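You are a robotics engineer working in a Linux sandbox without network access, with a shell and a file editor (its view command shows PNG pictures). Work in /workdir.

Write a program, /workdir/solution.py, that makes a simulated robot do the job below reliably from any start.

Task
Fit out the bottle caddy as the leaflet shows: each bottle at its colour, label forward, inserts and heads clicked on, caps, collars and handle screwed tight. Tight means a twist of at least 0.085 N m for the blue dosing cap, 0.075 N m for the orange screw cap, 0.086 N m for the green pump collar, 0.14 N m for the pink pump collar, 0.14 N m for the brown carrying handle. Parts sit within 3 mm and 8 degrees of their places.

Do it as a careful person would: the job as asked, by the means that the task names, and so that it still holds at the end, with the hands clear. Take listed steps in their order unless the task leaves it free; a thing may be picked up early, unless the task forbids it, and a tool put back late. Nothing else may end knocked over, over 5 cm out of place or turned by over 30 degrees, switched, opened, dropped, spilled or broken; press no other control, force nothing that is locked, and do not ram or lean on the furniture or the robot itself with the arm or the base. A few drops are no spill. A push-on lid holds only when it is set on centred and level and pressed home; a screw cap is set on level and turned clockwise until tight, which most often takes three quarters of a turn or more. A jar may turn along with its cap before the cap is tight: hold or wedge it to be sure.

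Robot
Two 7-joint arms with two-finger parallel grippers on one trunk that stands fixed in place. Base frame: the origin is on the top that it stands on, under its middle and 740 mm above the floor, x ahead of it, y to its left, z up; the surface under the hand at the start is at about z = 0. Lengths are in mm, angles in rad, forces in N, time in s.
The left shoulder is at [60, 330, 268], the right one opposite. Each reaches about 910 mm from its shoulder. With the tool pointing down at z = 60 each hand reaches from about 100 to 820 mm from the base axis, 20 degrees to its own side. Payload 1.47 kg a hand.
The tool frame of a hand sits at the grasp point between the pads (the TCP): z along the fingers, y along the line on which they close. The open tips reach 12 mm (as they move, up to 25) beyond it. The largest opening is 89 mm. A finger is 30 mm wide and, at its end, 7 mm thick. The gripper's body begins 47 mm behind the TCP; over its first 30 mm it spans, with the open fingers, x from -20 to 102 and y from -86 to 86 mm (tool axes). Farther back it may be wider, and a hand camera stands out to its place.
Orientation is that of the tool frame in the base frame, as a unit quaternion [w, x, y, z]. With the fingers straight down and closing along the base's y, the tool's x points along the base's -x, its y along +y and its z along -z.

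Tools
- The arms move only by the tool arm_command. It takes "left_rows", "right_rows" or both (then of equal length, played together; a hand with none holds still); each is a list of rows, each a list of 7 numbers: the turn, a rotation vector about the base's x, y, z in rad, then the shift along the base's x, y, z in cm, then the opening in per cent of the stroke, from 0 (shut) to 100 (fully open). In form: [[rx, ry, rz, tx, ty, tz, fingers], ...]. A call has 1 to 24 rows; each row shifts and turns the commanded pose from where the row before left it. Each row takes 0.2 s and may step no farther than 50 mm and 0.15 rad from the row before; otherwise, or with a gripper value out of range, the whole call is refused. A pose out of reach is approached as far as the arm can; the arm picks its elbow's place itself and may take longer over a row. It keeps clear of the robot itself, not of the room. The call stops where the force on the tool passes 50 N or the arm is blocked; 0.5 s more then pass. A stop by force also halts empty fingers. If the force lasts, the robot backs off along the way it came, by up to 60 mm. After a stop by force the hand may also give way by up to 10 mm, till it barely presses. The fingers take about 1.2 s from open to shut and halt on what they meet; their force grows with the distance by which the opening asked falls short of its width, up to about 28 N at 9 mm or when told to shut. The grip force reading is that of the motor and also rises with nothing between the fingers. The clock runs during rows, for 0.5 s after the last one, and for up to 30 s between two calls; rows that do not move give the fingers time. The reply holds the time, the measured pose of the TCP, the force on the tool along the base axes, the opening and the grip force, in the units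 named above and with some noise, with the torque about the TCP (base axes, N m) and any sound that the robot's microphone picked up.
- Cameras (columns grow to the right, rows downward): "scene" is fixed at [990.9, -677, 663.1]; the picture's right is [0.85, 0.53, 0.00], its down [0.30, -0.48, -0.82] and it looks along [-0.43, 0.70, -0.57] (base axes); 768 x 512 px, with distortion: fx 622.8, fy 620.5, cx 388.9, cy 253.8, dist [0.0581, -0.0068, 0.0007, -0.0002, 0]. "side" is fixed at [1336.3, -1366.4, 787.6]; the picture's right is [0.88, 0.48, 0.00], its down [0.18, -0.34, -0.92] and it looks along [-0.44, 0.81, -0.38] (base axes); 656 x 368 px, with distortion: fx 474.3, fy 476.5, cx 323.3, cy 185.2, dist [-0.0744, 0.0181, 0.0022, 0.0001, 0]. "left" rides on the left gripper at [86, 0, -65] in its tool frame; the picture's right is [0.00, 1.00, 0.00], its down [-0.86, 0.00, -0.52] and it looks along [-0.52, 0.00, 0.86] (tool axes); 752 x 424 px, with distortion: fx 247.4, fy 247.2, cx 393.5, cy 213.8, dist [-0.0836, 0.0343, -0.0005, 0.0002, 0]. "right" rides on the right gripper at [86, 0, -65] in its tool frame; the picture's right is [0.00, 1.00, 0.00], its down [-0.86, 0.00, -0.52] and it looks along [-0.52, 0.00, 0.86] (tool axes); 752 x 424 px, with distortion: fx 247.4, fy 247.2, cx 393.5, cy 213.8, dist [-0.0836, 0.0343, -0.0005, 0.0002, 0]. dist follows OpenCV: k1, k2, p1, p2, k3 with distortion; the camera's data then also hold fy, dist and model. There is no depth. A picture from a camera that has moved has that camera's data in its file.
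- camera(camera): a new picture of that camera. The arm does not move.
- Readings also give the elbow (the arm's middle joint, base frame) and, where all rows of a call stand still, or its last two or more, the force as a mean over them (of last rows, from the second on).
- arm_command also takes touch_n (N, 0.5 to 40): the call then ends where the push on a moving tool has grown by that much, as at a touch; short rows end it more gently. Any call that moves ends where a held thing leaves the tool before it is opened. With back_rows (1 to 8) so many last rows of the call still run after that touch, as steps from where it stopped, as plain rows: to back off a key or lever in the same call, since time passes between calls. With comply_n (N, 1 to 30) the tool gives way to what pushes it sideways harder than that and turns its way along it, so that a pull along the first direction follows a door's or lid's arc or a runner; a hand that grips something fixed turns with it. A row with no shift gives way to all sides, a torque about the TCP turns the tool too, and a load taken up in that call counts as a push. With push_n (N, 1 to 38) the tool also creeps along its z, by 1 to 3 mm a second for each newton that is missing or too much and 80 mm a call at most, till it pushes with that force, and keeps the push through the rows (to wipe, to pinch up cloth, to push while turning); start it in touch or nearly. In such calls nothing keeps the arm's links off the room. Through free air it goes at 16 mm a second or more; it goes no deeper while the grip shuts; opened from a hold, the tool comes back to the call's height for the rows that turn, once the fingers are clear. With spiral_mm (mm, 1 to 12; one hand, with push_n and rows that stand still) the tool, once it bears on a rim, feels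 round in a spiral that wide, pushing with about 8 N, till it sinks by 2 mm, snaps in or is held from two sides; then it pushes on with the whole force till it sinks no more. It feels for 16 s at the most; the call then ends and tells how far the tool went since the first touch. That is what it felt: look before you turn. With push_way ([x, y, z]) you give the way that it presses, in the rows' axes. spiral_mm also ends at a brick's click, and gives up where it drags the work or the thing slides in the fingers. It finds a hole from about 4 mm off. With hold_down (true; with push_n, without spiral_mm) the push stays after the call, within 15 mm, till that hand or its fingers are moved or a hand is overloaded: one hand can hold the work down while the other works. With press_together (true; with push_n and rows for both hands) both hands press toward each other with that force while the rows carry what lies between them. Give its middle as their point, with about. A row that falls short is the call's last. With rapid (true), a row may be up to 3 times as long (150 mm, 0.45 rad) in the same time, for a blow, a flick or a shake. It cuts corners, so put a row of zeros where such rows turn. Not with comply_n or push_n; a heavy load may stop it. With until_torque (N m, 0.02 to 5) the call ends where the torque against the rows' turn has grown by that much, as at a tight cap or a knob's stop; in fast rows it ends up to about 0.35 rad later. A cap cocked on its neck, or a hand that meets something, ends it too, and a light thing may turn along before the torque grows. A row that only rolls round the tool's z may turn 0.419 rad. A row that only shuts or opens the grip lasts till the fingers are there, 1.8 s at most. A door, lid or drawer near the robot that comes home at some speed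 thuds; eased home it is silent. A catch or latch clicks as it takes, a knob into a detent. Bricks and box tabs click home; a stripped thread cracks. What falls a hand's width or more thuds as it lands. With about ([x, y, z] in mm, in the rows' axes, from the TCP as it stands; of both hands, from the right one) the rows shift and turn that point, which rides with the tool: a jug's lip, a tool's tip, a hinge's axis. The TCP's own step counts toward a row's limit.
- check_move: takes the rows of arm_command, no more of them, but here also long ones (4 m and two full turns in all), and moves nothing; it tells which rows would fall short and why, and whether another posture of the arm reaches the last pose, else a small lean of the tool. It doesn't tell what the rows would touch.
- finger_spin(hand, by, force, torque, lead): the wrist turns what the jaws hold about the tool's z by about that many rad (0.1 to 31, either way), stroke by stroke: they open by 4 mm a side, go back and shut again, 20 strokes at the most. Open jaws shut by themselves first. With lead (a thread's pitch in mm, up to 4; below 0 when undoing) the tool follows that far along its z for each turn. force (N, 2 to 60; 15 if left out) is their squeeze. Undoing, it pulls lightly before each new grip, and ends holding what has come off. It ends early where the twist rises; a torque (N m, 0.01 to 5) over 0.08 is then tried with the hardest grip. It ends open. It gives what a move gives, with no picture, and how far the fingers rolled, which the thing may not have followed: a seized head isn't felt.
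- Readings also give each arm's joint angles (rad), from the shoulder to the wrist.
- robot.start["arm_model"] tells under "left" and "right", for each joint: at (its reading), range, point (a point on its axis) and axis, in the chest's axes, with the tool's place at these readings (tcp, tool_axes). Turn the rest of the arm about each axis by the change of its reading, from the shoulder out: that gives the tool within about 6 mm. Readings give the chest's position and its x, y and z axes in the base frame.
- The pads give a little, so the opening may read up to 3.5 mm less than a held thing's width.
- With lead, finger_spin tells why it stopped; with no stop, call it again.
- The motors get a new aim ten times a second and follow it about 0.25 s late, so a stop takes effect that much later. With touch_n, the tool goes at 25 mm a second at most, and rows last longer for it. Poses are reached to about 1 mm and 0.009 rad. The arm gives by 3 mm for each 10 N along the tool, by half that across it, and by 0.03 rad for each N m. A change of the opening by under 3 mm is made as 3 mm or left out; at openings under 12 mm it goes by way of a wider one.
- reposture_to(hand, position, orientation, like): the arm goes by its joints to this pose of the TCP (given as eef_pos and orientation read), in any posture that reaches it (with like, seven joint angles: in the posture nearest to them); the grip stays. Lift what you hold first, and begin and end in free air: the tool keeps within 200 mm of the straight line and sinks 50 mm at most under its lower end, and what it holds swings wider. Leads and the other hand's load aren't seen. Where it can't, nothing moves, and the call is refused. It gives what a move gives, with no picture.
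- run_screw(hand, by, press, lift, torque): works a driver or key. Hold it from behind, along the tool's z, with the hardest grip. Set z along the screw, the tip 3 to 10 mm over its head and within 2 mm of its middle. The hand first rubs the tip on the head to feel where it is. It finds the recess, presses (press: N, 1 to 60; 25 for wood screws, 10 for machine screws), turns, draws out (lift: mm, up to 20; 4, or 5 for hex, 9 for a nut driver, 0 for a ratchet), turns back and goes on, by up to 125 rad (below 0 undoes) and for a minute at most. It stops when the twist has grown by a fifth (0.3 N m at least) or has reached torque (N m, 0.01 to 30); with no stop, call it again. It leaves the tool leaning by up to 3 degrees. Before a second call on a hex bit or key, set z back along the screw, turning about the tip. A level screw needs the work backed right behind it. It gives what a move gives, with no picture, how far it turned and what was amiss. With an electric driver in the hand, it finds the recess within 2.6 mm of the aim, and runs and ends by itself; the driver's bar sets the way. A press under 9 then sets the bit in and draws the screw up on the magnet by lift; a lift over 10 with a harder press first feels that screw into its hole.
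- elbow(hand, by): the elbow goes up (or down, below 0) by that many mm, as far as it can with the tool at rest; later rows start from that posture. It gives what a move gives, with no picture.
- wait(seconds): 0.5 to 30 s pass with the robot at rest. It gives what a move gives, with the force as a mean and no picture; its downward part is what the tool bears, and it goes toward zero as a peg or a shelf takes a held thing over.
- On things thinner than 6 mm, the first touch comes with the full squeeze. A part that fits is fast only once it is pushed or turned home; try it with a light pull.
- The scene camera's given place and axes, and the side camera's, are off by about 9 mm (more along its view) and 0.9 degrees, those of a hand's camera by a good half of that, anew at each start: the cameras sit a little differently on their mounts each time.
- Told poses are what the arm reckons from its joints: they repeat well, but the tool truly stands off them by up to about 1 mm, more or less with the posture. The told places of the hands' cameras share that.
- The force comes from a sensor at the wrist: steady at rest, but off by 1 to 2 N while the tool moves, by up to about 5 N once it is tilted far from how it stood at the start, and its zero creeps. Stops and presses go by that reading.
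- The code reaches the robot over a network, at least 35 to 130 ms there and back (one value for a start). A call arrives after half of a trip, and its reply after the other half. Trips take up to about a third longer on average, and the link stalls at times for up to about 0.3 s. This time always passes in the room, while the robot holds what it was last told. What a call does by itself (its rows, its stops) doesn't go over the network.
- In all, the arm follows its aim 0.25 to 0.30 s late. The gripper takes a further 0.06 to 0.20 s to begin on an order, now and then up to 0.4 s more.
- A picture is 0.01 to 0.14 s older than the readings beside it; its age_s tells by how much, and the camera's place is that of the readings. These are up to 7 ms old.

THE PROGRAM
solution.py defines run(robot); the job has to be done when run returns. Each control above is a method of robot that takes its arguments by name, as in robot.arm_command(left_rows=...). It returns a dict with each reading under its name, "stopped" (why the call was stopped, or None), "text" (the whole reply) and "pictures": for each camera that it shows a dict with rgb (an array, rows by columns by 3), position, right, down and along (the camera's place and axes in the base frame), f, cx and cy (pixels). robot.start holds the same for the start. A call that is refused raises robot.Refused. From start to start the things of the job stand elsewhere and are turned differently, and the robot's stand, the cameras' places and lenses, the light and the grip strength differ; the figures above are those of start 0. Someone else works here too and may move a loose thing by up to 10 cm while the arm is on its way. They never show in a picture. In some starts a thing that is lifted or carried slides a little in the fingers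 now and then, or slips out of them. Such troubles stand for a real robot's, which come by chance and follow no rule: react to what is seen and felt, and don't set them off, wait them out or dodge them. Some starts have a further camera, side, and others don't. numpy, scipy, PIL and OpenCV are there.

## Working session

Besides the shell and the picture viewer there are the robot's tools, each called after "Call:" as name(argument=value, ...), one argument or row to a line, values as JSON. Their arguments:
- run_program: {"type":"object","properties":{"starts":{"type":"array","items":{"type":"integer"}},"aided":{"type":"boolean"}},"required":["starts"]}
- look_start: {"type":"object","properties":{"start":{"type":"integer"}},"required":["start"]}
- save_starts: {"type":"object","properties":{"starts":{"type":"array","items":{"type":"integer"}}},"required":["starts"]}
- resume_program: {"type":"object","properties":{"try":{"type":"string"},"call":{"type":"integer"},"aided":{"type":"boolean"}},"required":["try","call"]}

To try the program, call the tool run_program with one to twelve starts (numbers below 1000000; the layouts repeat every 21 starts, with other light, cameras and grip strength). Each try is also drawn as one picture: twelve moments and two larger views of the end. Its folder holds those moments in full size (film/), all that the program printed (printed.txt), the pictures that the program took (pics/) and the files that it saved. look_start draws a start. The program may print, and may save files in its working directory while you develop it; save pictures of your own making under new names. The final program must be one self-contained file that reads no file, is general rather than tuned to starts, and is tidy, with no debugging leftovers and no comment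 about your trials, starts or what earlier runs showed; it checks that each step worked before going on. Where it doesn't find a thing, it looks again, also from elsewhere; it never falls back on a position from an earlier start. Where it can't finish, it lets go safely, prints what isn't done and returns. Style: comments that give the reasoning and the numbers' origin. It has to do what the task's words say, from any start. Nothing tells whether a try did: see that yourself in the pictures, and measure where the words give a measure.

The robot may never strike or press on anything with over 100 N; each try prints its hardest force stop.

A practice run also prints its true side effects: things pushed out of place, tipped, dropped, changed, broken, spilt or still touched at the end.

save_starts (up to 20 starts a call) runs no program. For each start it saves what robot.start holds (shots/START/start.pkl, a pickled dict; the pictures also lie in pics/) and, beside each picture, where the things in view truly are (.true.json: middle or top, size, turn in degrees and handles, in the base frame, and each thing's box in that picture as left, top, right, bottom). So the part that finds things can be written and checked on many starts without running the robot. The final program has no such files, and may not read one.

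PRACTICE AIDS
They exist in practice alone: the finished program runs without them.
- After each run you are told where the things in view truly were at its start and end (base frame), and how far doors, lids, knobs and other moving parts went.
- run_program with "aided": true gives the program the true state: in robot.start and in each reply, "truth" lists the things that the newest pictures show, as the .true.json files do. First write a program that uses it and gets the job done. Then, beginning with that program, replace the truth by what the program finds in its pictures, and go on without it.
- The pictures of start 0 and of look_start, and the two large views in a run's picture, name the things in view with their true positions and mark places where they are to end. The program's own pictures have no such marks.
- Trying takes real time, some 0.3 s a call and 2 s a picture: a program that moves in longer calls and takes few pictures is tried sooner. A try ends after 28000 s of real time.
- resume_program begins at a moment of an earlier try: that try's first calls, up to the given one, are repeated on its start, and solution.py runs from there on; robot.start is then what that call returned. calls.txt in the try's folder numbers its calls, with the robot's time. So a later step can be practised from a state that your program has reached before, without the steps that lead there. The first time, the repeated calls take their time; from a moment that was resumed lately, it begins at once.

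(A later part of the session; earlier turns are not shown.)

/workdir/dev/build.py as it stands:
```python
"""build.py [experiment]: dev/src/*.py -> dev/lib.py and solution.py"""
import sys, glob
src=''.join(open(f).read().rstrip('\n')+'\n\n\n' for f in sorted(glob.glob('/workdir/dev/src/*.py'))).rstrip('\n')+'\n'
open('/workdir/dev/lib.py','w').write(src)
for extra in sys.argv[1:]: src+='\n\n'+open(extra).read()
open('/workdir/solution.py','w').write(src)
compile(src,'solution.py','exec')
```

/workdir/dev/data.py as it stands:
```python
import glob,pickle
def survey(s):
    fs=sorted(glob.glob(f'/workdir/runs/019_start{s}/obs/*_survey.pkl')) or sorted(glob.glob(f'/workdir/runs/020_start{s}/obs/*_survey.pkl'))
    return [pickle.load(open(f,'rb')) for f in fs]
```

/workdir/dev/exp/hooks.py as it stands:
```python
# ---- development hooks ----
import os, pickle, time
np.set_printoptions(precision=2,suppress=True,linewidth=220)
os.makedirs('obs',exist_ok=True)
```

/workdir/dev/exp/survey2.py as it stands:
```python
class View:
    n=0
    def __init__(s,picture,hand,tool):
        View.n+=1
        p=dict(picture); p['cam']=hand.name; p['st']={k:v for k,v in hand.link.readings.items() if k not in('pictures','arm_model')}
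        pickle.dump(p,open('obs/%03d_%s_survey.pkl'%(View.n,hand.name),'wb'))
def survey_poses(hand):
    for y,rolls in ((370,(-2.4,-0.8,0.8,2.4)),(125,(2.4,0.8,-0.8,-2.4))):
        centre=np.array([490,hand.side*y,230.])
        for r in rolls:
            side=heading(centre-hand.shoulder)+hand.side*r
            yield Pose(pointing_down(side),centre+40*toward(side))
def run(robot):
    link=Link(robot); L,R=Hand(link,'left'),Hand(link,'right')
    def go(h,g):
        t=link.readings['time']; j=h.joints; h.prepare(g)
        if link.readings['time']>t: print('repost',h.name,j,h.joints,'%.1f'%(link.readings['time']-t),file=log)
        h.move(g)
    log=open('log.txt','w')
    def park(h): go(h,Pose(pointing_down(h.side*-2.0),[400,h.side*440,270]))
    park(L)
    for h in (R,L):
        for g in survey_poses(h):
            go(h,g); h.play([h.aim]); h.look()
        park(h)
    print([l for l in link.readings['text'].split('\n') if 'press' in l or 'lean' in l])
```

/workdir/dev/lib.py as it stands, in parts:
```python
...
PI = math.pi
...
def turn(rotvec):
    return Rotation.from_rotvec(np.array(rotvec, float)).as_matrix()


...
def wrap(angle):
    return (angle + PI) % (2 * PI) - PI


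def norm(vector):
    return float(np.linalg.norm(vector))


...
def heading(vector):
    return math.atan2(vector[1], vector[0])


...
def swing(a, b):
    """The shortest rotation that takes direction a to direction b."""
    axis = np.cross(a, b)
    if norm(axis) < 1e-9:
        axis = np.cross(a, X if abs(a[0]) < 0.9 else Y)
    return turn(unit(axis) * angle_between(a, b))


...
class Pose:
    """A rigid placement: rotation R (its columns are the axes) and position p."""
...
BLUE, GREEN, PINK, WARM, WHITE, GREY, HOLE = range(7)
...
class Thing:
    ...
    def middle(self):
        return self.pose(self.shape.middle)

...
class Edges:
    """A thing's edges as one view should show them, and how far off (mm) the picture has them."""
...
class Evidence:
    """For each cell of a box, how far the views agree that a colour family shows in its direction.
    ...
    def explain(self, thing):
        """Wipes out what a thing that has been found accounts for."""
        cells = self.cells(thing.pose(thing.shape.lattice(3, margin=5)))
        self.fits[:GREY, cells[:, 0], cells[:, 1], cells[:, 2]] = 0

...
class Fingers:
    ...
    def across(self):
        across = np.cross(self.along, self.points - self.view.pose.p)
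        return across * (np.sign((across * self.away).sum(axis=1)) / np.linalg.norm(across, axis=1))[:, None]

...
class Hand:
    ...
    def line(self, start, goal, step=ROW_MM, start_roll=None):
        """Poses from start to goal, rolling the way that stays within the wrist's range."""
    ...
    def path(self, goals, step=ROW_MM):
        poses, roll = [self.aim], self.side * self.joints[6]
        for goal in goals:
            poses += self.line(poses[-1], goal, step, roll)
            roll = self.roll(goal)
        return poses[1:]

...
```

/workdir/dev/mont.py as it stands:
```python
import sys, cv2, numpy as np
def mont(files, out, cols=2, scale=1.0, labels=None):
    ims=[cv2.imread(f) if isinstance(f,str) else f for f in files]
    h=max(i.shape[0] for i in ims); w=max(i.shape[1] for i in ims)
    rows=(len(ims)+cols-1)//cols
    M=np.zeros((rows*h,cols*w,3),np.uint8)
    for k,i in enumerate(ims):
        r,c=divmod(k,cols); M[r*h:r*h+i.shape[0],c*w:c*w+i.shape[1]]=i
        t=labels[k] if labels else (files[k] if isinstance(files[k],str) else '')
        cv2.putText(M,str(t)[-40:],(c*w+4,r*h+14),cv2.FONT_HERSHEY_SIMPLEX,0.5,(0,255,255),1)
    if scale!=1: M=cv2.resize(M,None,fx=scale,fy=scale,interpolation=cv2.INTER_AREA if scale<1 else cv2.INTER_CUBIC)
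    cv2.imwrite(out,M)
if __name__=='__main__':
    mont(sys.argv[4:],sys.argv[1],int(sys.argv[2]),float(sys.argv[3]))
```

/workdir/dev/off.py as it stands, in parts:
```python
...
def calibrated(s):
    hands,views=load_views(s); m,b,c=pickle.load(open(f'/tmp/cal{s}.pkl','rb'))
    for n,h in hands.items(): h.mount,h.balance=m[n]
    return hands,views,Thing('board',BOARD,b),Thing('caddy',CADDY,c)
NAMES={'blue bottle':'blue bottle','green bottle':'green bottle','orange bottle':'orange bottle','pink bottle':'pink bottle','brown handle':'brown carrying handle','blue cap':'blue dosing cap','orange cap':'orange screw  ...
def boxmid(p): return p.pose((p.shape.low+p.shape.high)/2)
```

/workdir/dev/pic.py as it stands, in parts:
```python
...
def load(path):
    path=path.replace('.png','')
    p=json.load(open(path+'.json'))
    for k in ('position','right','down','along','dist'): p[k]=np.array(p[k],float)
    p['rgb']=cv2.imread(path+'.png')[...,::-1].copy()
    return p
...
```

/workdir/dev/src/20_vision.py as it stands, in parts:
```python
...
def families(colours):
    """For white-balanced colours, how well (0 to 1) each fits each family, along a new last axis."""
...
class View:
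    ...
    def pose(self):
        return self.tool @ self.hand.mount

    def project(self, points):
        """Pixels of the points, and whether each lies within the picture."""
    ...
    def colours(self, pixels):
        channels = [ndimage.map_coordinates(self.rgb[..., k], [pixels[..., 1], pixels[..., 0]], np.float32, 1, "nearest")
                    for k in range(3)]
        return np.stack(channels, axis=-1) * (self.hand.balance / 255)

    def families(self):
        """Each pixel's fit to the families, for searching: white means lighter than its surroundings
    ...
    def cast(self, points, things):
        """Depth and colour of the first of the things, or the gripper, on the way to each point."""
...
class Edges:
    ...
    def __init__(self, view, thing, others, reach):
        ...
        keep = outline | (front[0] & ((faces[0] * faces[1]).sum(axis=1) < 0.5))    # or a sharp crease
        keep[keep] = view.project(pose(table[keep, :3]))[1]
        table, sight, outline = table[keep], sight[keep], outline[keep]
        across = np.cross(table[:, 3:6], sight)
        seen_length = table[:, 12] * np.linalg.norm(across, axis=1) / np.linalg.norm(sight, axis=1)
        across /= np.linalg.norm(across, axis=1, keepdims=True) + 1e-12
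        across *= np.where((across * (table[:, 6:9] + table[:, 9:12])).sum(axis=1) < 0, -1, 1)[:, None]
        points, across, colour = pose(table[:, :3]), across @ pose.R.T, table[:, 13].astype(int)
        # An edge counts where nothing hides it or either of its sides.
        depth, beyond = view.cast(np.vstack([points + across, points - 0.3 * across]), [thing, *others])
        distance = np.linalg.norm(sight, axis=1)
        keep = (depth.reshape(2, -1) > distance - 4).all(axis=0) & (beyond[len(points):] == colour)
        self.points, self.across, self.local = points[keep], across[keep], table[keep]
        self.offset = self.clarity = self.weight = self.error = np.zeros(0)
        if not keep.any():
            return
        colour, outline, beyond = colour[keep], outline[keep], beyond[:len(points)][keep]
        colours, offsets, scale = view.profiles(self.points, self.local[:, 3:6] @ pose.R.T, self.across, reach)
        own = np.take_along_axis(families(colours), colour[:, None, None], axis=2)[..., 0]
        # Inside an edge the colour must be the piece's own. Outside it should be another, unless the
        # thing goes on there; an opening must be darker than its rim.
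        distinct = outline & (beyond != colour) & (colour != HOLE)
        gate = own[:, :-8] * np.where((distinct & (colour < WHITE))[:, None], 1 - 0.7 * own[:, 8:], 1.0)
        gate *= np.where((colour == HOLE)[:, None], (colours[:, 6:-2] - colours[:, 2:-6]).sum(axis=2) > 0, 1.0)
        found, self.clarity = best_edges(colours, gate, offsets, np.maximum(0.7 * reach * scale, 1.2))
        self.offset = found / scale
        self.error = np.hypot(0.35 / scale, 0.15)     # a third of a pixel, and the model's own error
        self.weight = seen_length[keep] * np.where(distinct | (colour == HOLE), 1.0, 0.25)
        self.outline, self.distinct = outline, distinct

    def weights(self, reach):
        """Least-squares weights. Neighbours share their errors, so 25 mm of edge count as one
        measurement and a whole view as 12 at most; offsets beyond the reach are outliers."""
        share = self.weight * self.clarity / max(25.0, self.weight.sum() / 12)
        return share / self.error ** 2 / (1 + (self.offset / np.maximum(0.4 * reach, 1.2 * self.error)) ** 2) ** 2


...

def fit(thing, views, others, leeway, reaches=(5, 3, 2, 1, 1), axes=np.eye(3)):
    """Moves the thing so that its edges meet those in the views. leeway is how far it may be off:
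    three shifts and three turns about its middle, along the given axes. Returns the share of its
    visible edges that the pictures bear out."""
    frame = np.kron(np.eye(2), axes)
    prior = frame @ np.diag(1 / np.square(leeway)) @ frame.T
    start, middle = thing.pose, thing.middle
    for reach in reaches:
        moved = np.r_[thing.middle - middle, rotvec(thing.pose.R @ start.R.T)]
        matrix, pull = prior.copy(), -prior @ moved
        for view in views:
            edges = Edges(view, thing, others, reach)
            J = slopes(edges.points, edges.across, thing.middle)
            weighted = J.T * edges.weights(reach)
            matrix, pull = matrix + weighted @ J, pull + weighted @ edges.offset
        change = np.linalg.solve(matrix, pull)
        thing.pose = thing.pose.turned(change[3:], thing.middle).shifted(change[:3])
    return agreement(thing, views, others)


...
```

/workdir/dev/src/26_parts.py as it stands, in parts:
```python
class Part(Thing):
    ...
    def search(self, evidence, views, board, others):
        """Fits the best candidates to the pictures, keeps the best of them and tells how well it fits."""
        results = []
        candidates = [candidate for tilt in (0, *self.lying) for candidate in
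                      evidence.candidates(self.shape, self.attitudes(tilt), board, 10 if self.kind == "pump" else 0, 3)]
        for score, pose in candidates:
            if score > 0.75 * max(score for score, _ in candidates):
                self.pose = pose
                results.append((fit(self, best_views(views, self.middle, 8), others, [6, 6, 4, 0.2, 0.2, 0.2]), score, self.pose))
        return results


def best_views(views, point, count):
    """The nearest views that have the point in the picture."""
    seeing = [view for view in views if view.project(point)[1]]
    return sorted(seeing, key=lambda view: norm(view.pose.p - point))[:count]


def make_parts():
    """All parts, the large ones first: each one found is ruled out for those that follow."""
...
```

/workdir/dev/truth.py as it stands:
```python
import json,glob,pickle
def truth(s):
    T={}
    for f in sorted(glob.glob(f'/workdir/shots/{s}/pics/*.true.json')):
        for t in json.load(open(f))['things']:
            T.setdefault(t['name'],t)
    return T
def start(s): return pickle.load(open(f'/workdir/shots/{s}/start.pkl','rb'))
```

View /workdir/view/a.png

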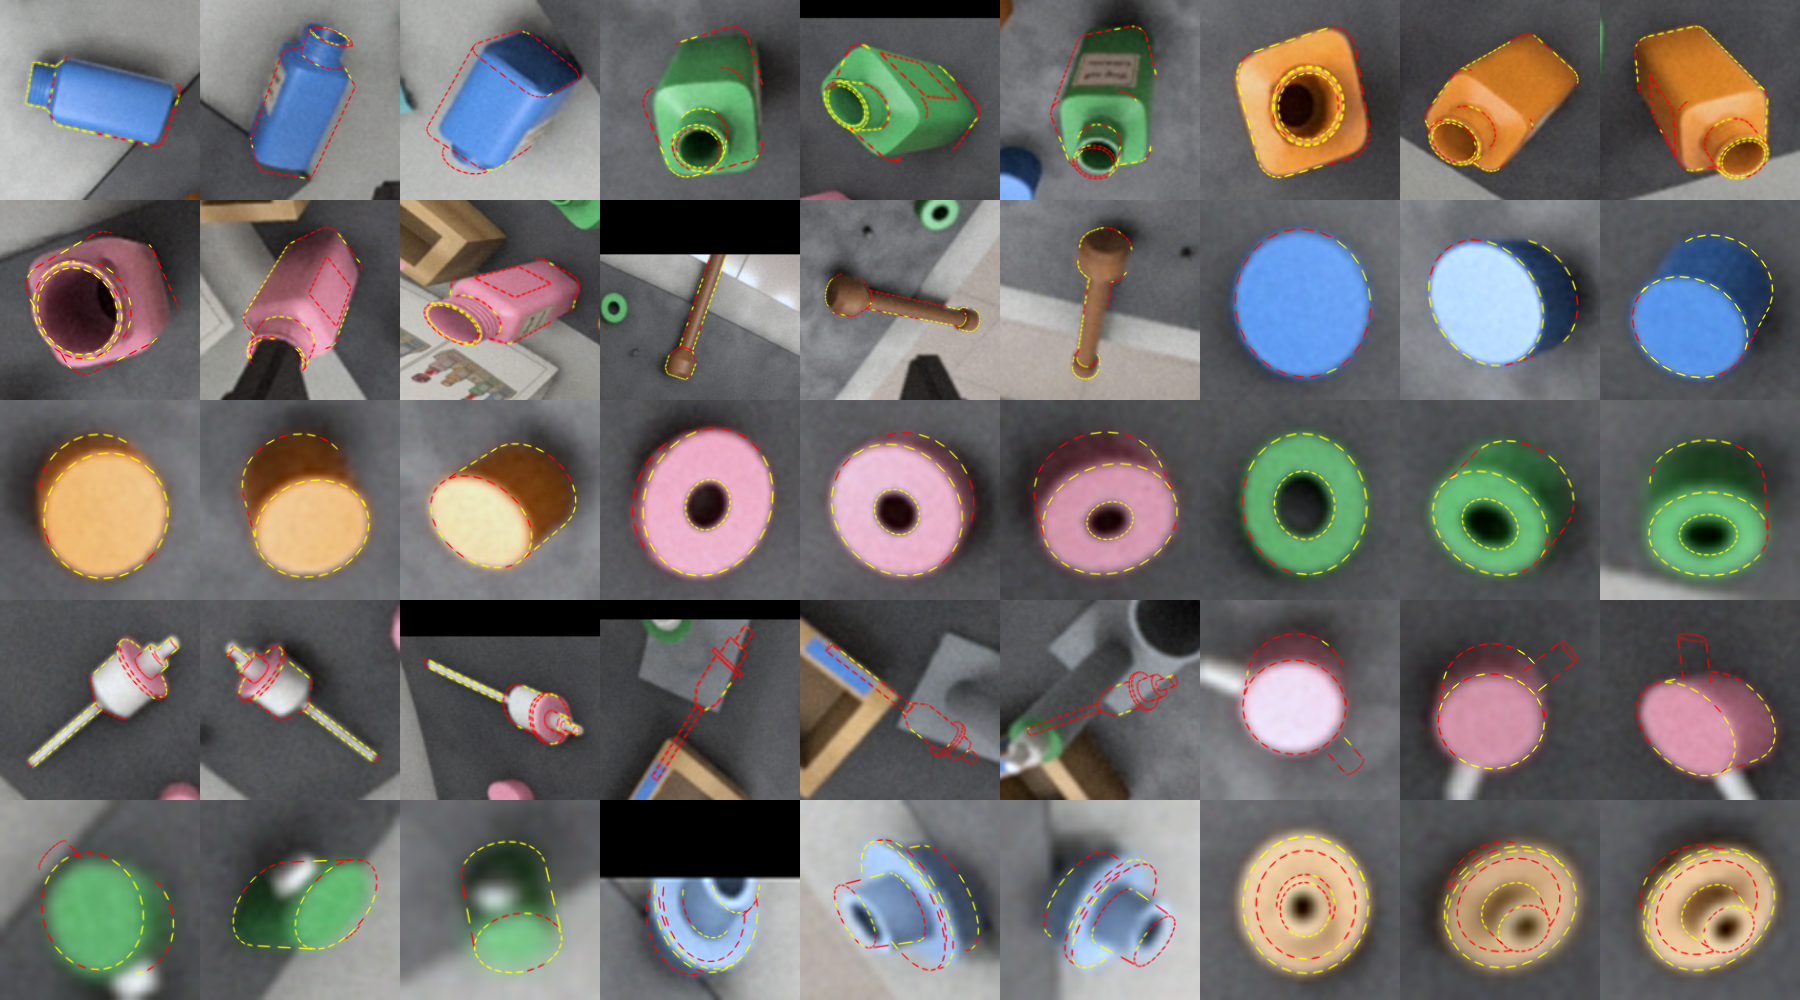

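```bash
cd /workdir; python - <<'E'
p='/workdir/dev/src/20_vision.py'; s=open(p).read()
a=s.index('        # An edge counts where'); b=s.index('        self.points, self.across, self.local')
s=s[:a]+'''        # An edge counts where nothing hides it and its inner side shows its own colour.
        depth, shade = (values.reshape(3, -1) for values in view.cast(
            np.vstack([points + gap * across for gap in (0.2, -0.3, 1.2)]), [thing, *others]))
        distance = np.linalg.norm(sight, axis=1)
        keep = (depth[0] > distance - 1.2) & (shade[1] == colour) & (depth[2] > distance - 8)
'''+s[b:]
s=s.replace("beyond[:len(points)][keep]","shade[2, keep]").replace("1 - 0.7 * own[:, 8:]","1 - 0.85 * own[:, 8:]")
s=s.replace("reaches=(5, 3, 2, 1, 1)","reaches=(8, 6, 4, 3, 2, 1.5, 1)")
s=s.replace("np.maximum(0.4 * reach, 1.2 * self.error)","np.maximum(0.6 * reach, 1.5 * self.error)")
open(p,'w').write(s)
p='/workdir/dev/src/26_parts.py'; s=open(p).read()
s=s.replace('''                results.append((fit(self, best_views(views, self.middle, 8), others, [6, 6, 4, 0.2, 0.2, 0.2]), score, self.pose))
        return results
''','''                near = best_views(views, self.middle, 8)
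                fit(self, near, others, [6, 6, 3, 0.2, 0.2, 0.2], (8, 6, 4, 3))
                self.find_front(near, others)
                results.append((fit(self, near, others, [3, 3, 3, 0.2, 0.2, 0.2], (3, 2, 1.5, 1)), score, self.pose))
        return results

    def find_front(self, views, others):
        """Turns a bottle or a head about its axis so that its label or nozzle lies on what is
        white in the pictures. Returns by how much that beats the best turn of 45 degrees or more."""
        if self.kind not in ("bottle", "head"):
            return 1.0
        mark = self.shape.pieces[-1].corners
        mark = mark.mean(axis=0) + 0.6 * (mark - mark.mean(axis=0))
        angles = np.linspace(-PI, PI, 4 if self.kind == "bottle" else 48, endpoint=False)
        start, scores = self.pose, []
        for angle in angles:
            self.pose = start @ Pose(turn(Z * angle))
            points, seen = self.pose(mark), [0.15] * 3     # a face that no view shows may be the one
            for view in views:
                pixels, inside = view.project(points)
                inside &= view.cast(points, [self, *others])[1] == WHITE
                seen += list(families(view.colours(pixels))[inside, WHITE] if inside.any() else [])
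            scores.append(np.mean(seen))
        scores = np.array(scores)
        self.pose = start @ Pose(turn(Z * angles[scores.argmax()]))
        return scores.max() - scores[np.abs(wrap(angles - angles[scores.argmax()])) > PI / 4].max()
''')
open(p,'w').write(s)
E
python dev/build.py dev/exp/hooks.py dev/exp/survey2.py
cat > /tmp/t6.py <<'E'
import sys; sys.path.insert(0,'/workdir/dev')
from off import *
for s in map(int,sys.argv[1:]):
    hands,views,board,caddy=calibrated(s)
    ev=Evidence(views,(190,-520,2),(740,520,126)); ev.explain(caddy)
    found=[caddy]; T=truth(s); out={}; line=[]; t=time.time()
    for n,p in make_parts().items():
        if n=='green pump': continue
        r=p.search(ev,views,board,found)
        if not r: line.append(n+' none'); continue
        r.sort(key=lambda x:-x[0]); p.pose=r[0][2]; tr=T[NAMES[n]]
        d=boxmid(p)-tr['centre']; dt=np.degrees(p.pose.tilt)-tr['tilt']
        dy=np.degrees(wrap(heading(p.pose.R[:,1])-np.radians(tr['yaw']))) if p.kind in('bottle','head') and tr['tilt']<5 else 0
        if norm(d)>3 or abs(dt)>5 or r[0][0]<0.4 or p.kind in('bottle','head'): line.append('%s %.2f %s %.0f y%.0f;'%(n[0]+n.split()[1][:3],r[0][0],d.round(0) if norm(d)>3 else '',dt,dy))
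        found.append(p); ev.explain(p); out[n]=p.pose
    pickle.dump(out,open(f'/tmp/parts{s}.pkl','wb'))
    print(s,'%.0fs'%(time.time()-t),*line,flush=True)
E
(python /tmp/t6.py 0 1 2 3 4 5 > /tmp/o1 2>&1 & python /tmp/t6.py 6 7 8 9 10 > /tmp/o2 2>&1; wait); cat /tmp/o1 /tmp/o2
```

```text
0 29s bbot 0.46  0 y0; gbot 0.56  0 y-1; obot 0.55  1 y-1; pbot 0.56  1 y2; phea 0.49  5 y-1; ghea 0.49  4 y-8;
1 31s bbot 0.48  0 y1; gbot 0.57  0 y2; obot 0.51  1 y-1; pbot 0.57  0 y-0; bcap 0.48 [ 2.  1. -3.] 0 y0; phea 0.44  10 y-1; ghea 0.52  2 y2;
2 31s bbot 0.48  0 y2; gbot 0.55  0 y0; obot 0.52  0 y0; pbot 0.46  0 y-2; bcap 0.46 [ 1.  1. -3.] 1 y0; phea 0.42  5 y-2; ghea 0.63  1 y-0;
3 32s bbot 0.59  -0 y0; gbot 0.52  0 y0; obot 0.56  0 y-1; pbot 0.55  1 y-1; bhan 0.39  -1 y0; bcap 0.44 [ 0. -1. -4.] 2 y0; ocap 0.68 [-0. -1. -3.] 1 y0; phea 0.59  3 y-3; ghea 0.61  2 y-4;
4 32s bbot 0.52  0 y0; gbot 0.63  0 y-0; obot 0.62  0 y2; pbot 0.64  1 y-0; bhan 0.13 [ -30. -196.  -66.] 86 y0; bcap 0.63 [-0. -0. -3.] 1 y0; ocap 0.13 [-15. 230.  -2.] 7 y0; phea 0.55  4 y-0; ghea 0.62  1 y5;
5 32s bbot 0.56  0 y1; gbot 0.61  0 y-0; obot 0.54  0 y-2; pbot 0.61  0 y-0; phea 0.58  5 y-2; ghea 0.58  2 y-3;
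6 33s bbot 0.55  0 y-1; gbot 0.62  0 y1; obot 0.56  1 y-1; pbot 0.64  1 y1; phea 0.47  4 y0; ghea 0.47  3 y2;
7 32s bbot 0.55  1 y0; gbot 0.64  0 y-0; obot 0.66  1 y-1; pbot 0.68  1 y1; ocap 0.73 [-1. -1. -3.] 1 y0; phea 0.59  6 y0; ghea 0.79  1 y0; oins 0.63  5 y0;
8 31s bbot 0.51  1 y-2; gbot 0.54  0 y-1; obot 0.59  1 y1; pbot 0.57  1 y3; bcap 0.71 [-1.  1. -4.] 1 y0; phea 0.60  3 y1; ghea 0.61  3 y0;
9 29s bbot 0.54  1 y0; gbot 0.56  0 y1; obot 0.59  1 y1; pbot 0.53  1 y-1; phea 0.57  2 y0; ghea 0.64 [ 1.  3. -2.] 6 y110;
10 30s bbot 0.53  -0 y0; gbot 0.56  0 y1; obot 0.61  0 y-1; pbot 0.59  0 y1; phea 0.49  5 y-0; ghea 0.55  2 y47;
```

```bash
cd /workdir; cat > /tmp/t7.py <<'E'
import sys; sys.path.insert(0,'/workdir/dev')
from off import *
import collections
rows=collections.defaultdict(list); cz=[]
for s in range(11):
    hands,views,board,caddy=calibrated(s); P=make_parts(); T=truth(s)
    for n,po in pickle.load(open(f'/tmp/parts{s}.pkl','rb')).items(): P[n].pose=po
    P={n:p for n,p in P.items() if p.pose is not None and norm(boxmid(p)-T[NAMES[n]]['centre'])<6}
    for h in hands.values():
        c=copy.copy(caddy); fit(c,[v for v in views if v.hand is h],list(P.values()),[3,3,3,1e-4,1e-4,.05],(2,1.5,1)); cz.append(c.pose.p-caddy.pose.p)
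    for n,p in P.items():
        others=[caddy]+[q for q in P.values() if q is not p]; near=best_views(views,p.middle,6); t=T[NAMES[n]]
        if t['tilt']==0:
            p.pose=Pose(swing(p.pose.axis,Z)@p.pose.R,[*p.middle[:2],t['foot_top_z'][0]]); fit(p,near,others,[3,3,1e-3,1e-4,1e-4,.1],(2,1.5,1))
        elif p.kind not in('pump','handle'): continue
        for v in near:
            e=Edges(v,p,others,3)
            for L,a,o,c,er,w in zip(e.local,e.across@p.pose.R,e.offset,e.clarity,e.error,e.weight):
                if c<.5 or L[13]==WHITE and p.kind!='pump': continue
                r=np.hypot(*L[:2]); rh=np.r_[L[:2]/r,0]
                if abs(L[5])<0.05: key=('rim z%.0f d%.0f'%(L[2],2*r if not(p.kind=='bottle' and L[2]<80) else 44))
                else: key='side z%d'%(L[2]//(20 if p.shape.height>50 else 100)*20)+(' d%.0f'%(2*r) if p.kind in('insert','pump') else '')
                rows[n,key].append((a@rh,a[2],o,1/er))
print(np.mean(cz,0),np.std(cz,0))
last=None
for (n,k),r in sorted(rows.items()):
    r=np.array(r)
    if len(r)<60: continue
    w=r[:,3].copy()
    for it in range(5):
        A=np.vstack([r[:,:2]*w[:,None],np.eye(2)*3]); x=np.linalg.lstsq(A,np.r_[r[:,2]*w,0,0],rcond=None)[0]; w=r[:,3]/(1+((r[:,2]-r[:,:2]@x)/0.8)**2)
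    if n!=last: print('\n'+n,end=': '); last=n
    print('%s dd%+.1f'%(k,2*x[0])+(' dz%+.1f'%x[1] if k[0]=='r' else ''),end=' | ')
E
python /tmp/t7.py
```

```text
[0.14 0.22 0.45] [0.27 0.56 0.36]

blue bottle: rim z0 d44 dd-1.0 dz+0.5 | rim z100 d25 dd+0.9 dz-1.0 | rim z100 d28 dd-1.5 dz-0.6 | rim z76 d44 dd-1.9 dz+1.3 | rim z84 d29 dd-0.0 dz-0.1 | rim z98 d29 dd+0.4 dz-0.1 | side z0 dd-0.9 | side z20 dd-1.0 | side z40 dd-0.9 | side z60 dd-1.0 | side z80 dd+0.1 | 
blue cap: rim z0 d37 dd+0.8 dz-0.8 | rim z31 d37 dd-1.2 dz-1.4 | side z0 dd+0.3 | 
blue insert: rim z0 d25 dd-0.9 dz-0.4 | rim z10 d16 dd+0.6 dz-0.8 | rim z10 d29 dd+0.1 dz-1.0 | rim z21 d14 dd-3.0 dz+0.6 | rim z8 d29 dd-0.0 dz+0.9 | side z0 d15 dd+0.2 | side z0 d30 dd-0.3 | 
brown handle: rim z0 d22 dd+0.3 dz-0.0 | rim z10 d22 dd+0.3 dz+0.7 | rim z118 d16 dd-0.4 dz+1.2 | rim z130 d34 dd-0.9 dz+0.5 | rim z14 d16 dd+0.1 dz-0.1 | rim z146 d34 dd-0.1 dz-0.2 | rim z152 d24 dd+0.7 dz-0.6 | side z0 dd-0.2 | side z100 dd-0.3 | side z120 dd-0.1 | side z140 dd-0.1 | side z20 dd-0.1 | side z40 dd-0.1 | side z60 dd-0.1 | side z80 dd-0.2 | 
green bottle: rim z0 d44 dd-1.2 dz+0.1 | rim z100 d17 dd+0.6 dz-1.4 | rim z100 d20 dd-1.2 dz+0.0 | rim z76 d44 dd-2.8 dz+2.2 | rim z84 d21 dd+2.8 dz-0.8 | rim z98 d21 dd-2.6 dz-0.1 | side z0 dd-1.4 | side z20 dd-1.3 | side z40 dd-1.2 | side z60 dd-1.3 | side z80 dd-0.9 | 
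green collar: rim z0 d29 dd+0.2 dz-0.8 | rim z18 d14 dd-0.1 dz-0.7 | rim z18 d29 dd-1.3 dz-1.0 | side z0 dd-0.3 | 
green head: rim z0 d16 dd-0.2 dz-0.9 | rim z18 d16 dd-1.3 dz-1.0 | side z0 dd-0.4 | 
orange bottle: rim z0 d44 dd-1.2 dz+0.5 | rim z100 d20 dd+0.5 dz-1.4 | rim z100 d23 dd-1.4 dz-0.4 | rim z76 d44 dd-1.9 dz+1.3 | rim z84 d24 dd+2.6 dz-0.2 | rim z98 d24 dd-2.4 dz+0.0 | side z0 dd-1.3 | side z20 dd-1.1 | side z40 dd-1.0 | side z60 dd-1.0 | side z80 dd-0.5 | 
orange cap: rim z0 d32 dd+0.5 dz-0.6 | rim z28 d32 dd-0.6 dz-1.7 | side z0 dd-0.2 | 
orange insert: rim z0 d20 dd-0.9 dz+0.5 | rim z10 d11 dd+0.4 dz-1.0 | rim z10 d24 dd+0.1 dz-0.9 | rim z18 d9 dd-3.2 dz+0.0 | rim z8 d24 dd+0.0 dz+0.9 | side z0 d10 dd-2.9 | side z0 d11 dd+0.1 | side z0 d25 dd-0.2 | 
pink bottle: rim z0 d44 dd-1.2 dz+0.7 | rim z100 d29 dd+0.4 dz-1.5 | rim z100 d32 dd-0.7 dz-0.1 | rim z76 d44 dd-1.3 dz+0.4 | rim z84 d33 dd-0.4 dz-0.5 | rim z98 d33 dd-0.2 dz+0.5 | side z0 dd-1.3 | side z20 dd-1.1 | side z40 dd-1.0 | side z60 dd-1.2 | side z80 dd-0.1 | 
pink collar: rim z0 d41 dd+0.2 dz-0.4 | rim z18 d14 dd-0.2 dz-0.8 | rim z18 d41 dd-0.7 dz-1.4 | side z0 dd-0.5 | 
pink head: rim z0 d26 dd-0.5 dz-0.6 | rim z18 d26 dd-1.1 dz-1.3 | side z0 dd-0.7 | 
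pink pump: rim z0 d4 dd-2.4 dz+0.5 | rim z100 d13 dd-1.7 dz-0.3 | rim z100 d6 dd-1.7 dz+0.1 | rim z110 d6 dd-2.4 dz-0.3 | rim z58 d4 dd-0.5 dz-0.6 | rim z58 d7 dd-0.3 dz+0.2 | rim z66 d28 dd-0.7 dz-0.2 | rim z88 d28 dd-0.6 dz-0.8 | rim z88 d34 dd-0.9 dz-0.3 | rim z90 d13 dd-1.4 dz-0.4 | rim z90 d34 dd-0.4 dz-0.1 | side z0 d5 dd-0.7 | side z100 d6 dd-0.8 | side z20 d5 dd-0.7 | side z40 d11 dd-0.4 | side z40 d5 dd-0.6 | side z60 d18 dd-0.4 | side z60 d25 dd-0.2 | side z60 d28 dd-0.5 | side z80 d13 dd-0.6 | side z80 d28 dd-0.4 | side z80 d34 dd-0.7 | 
```

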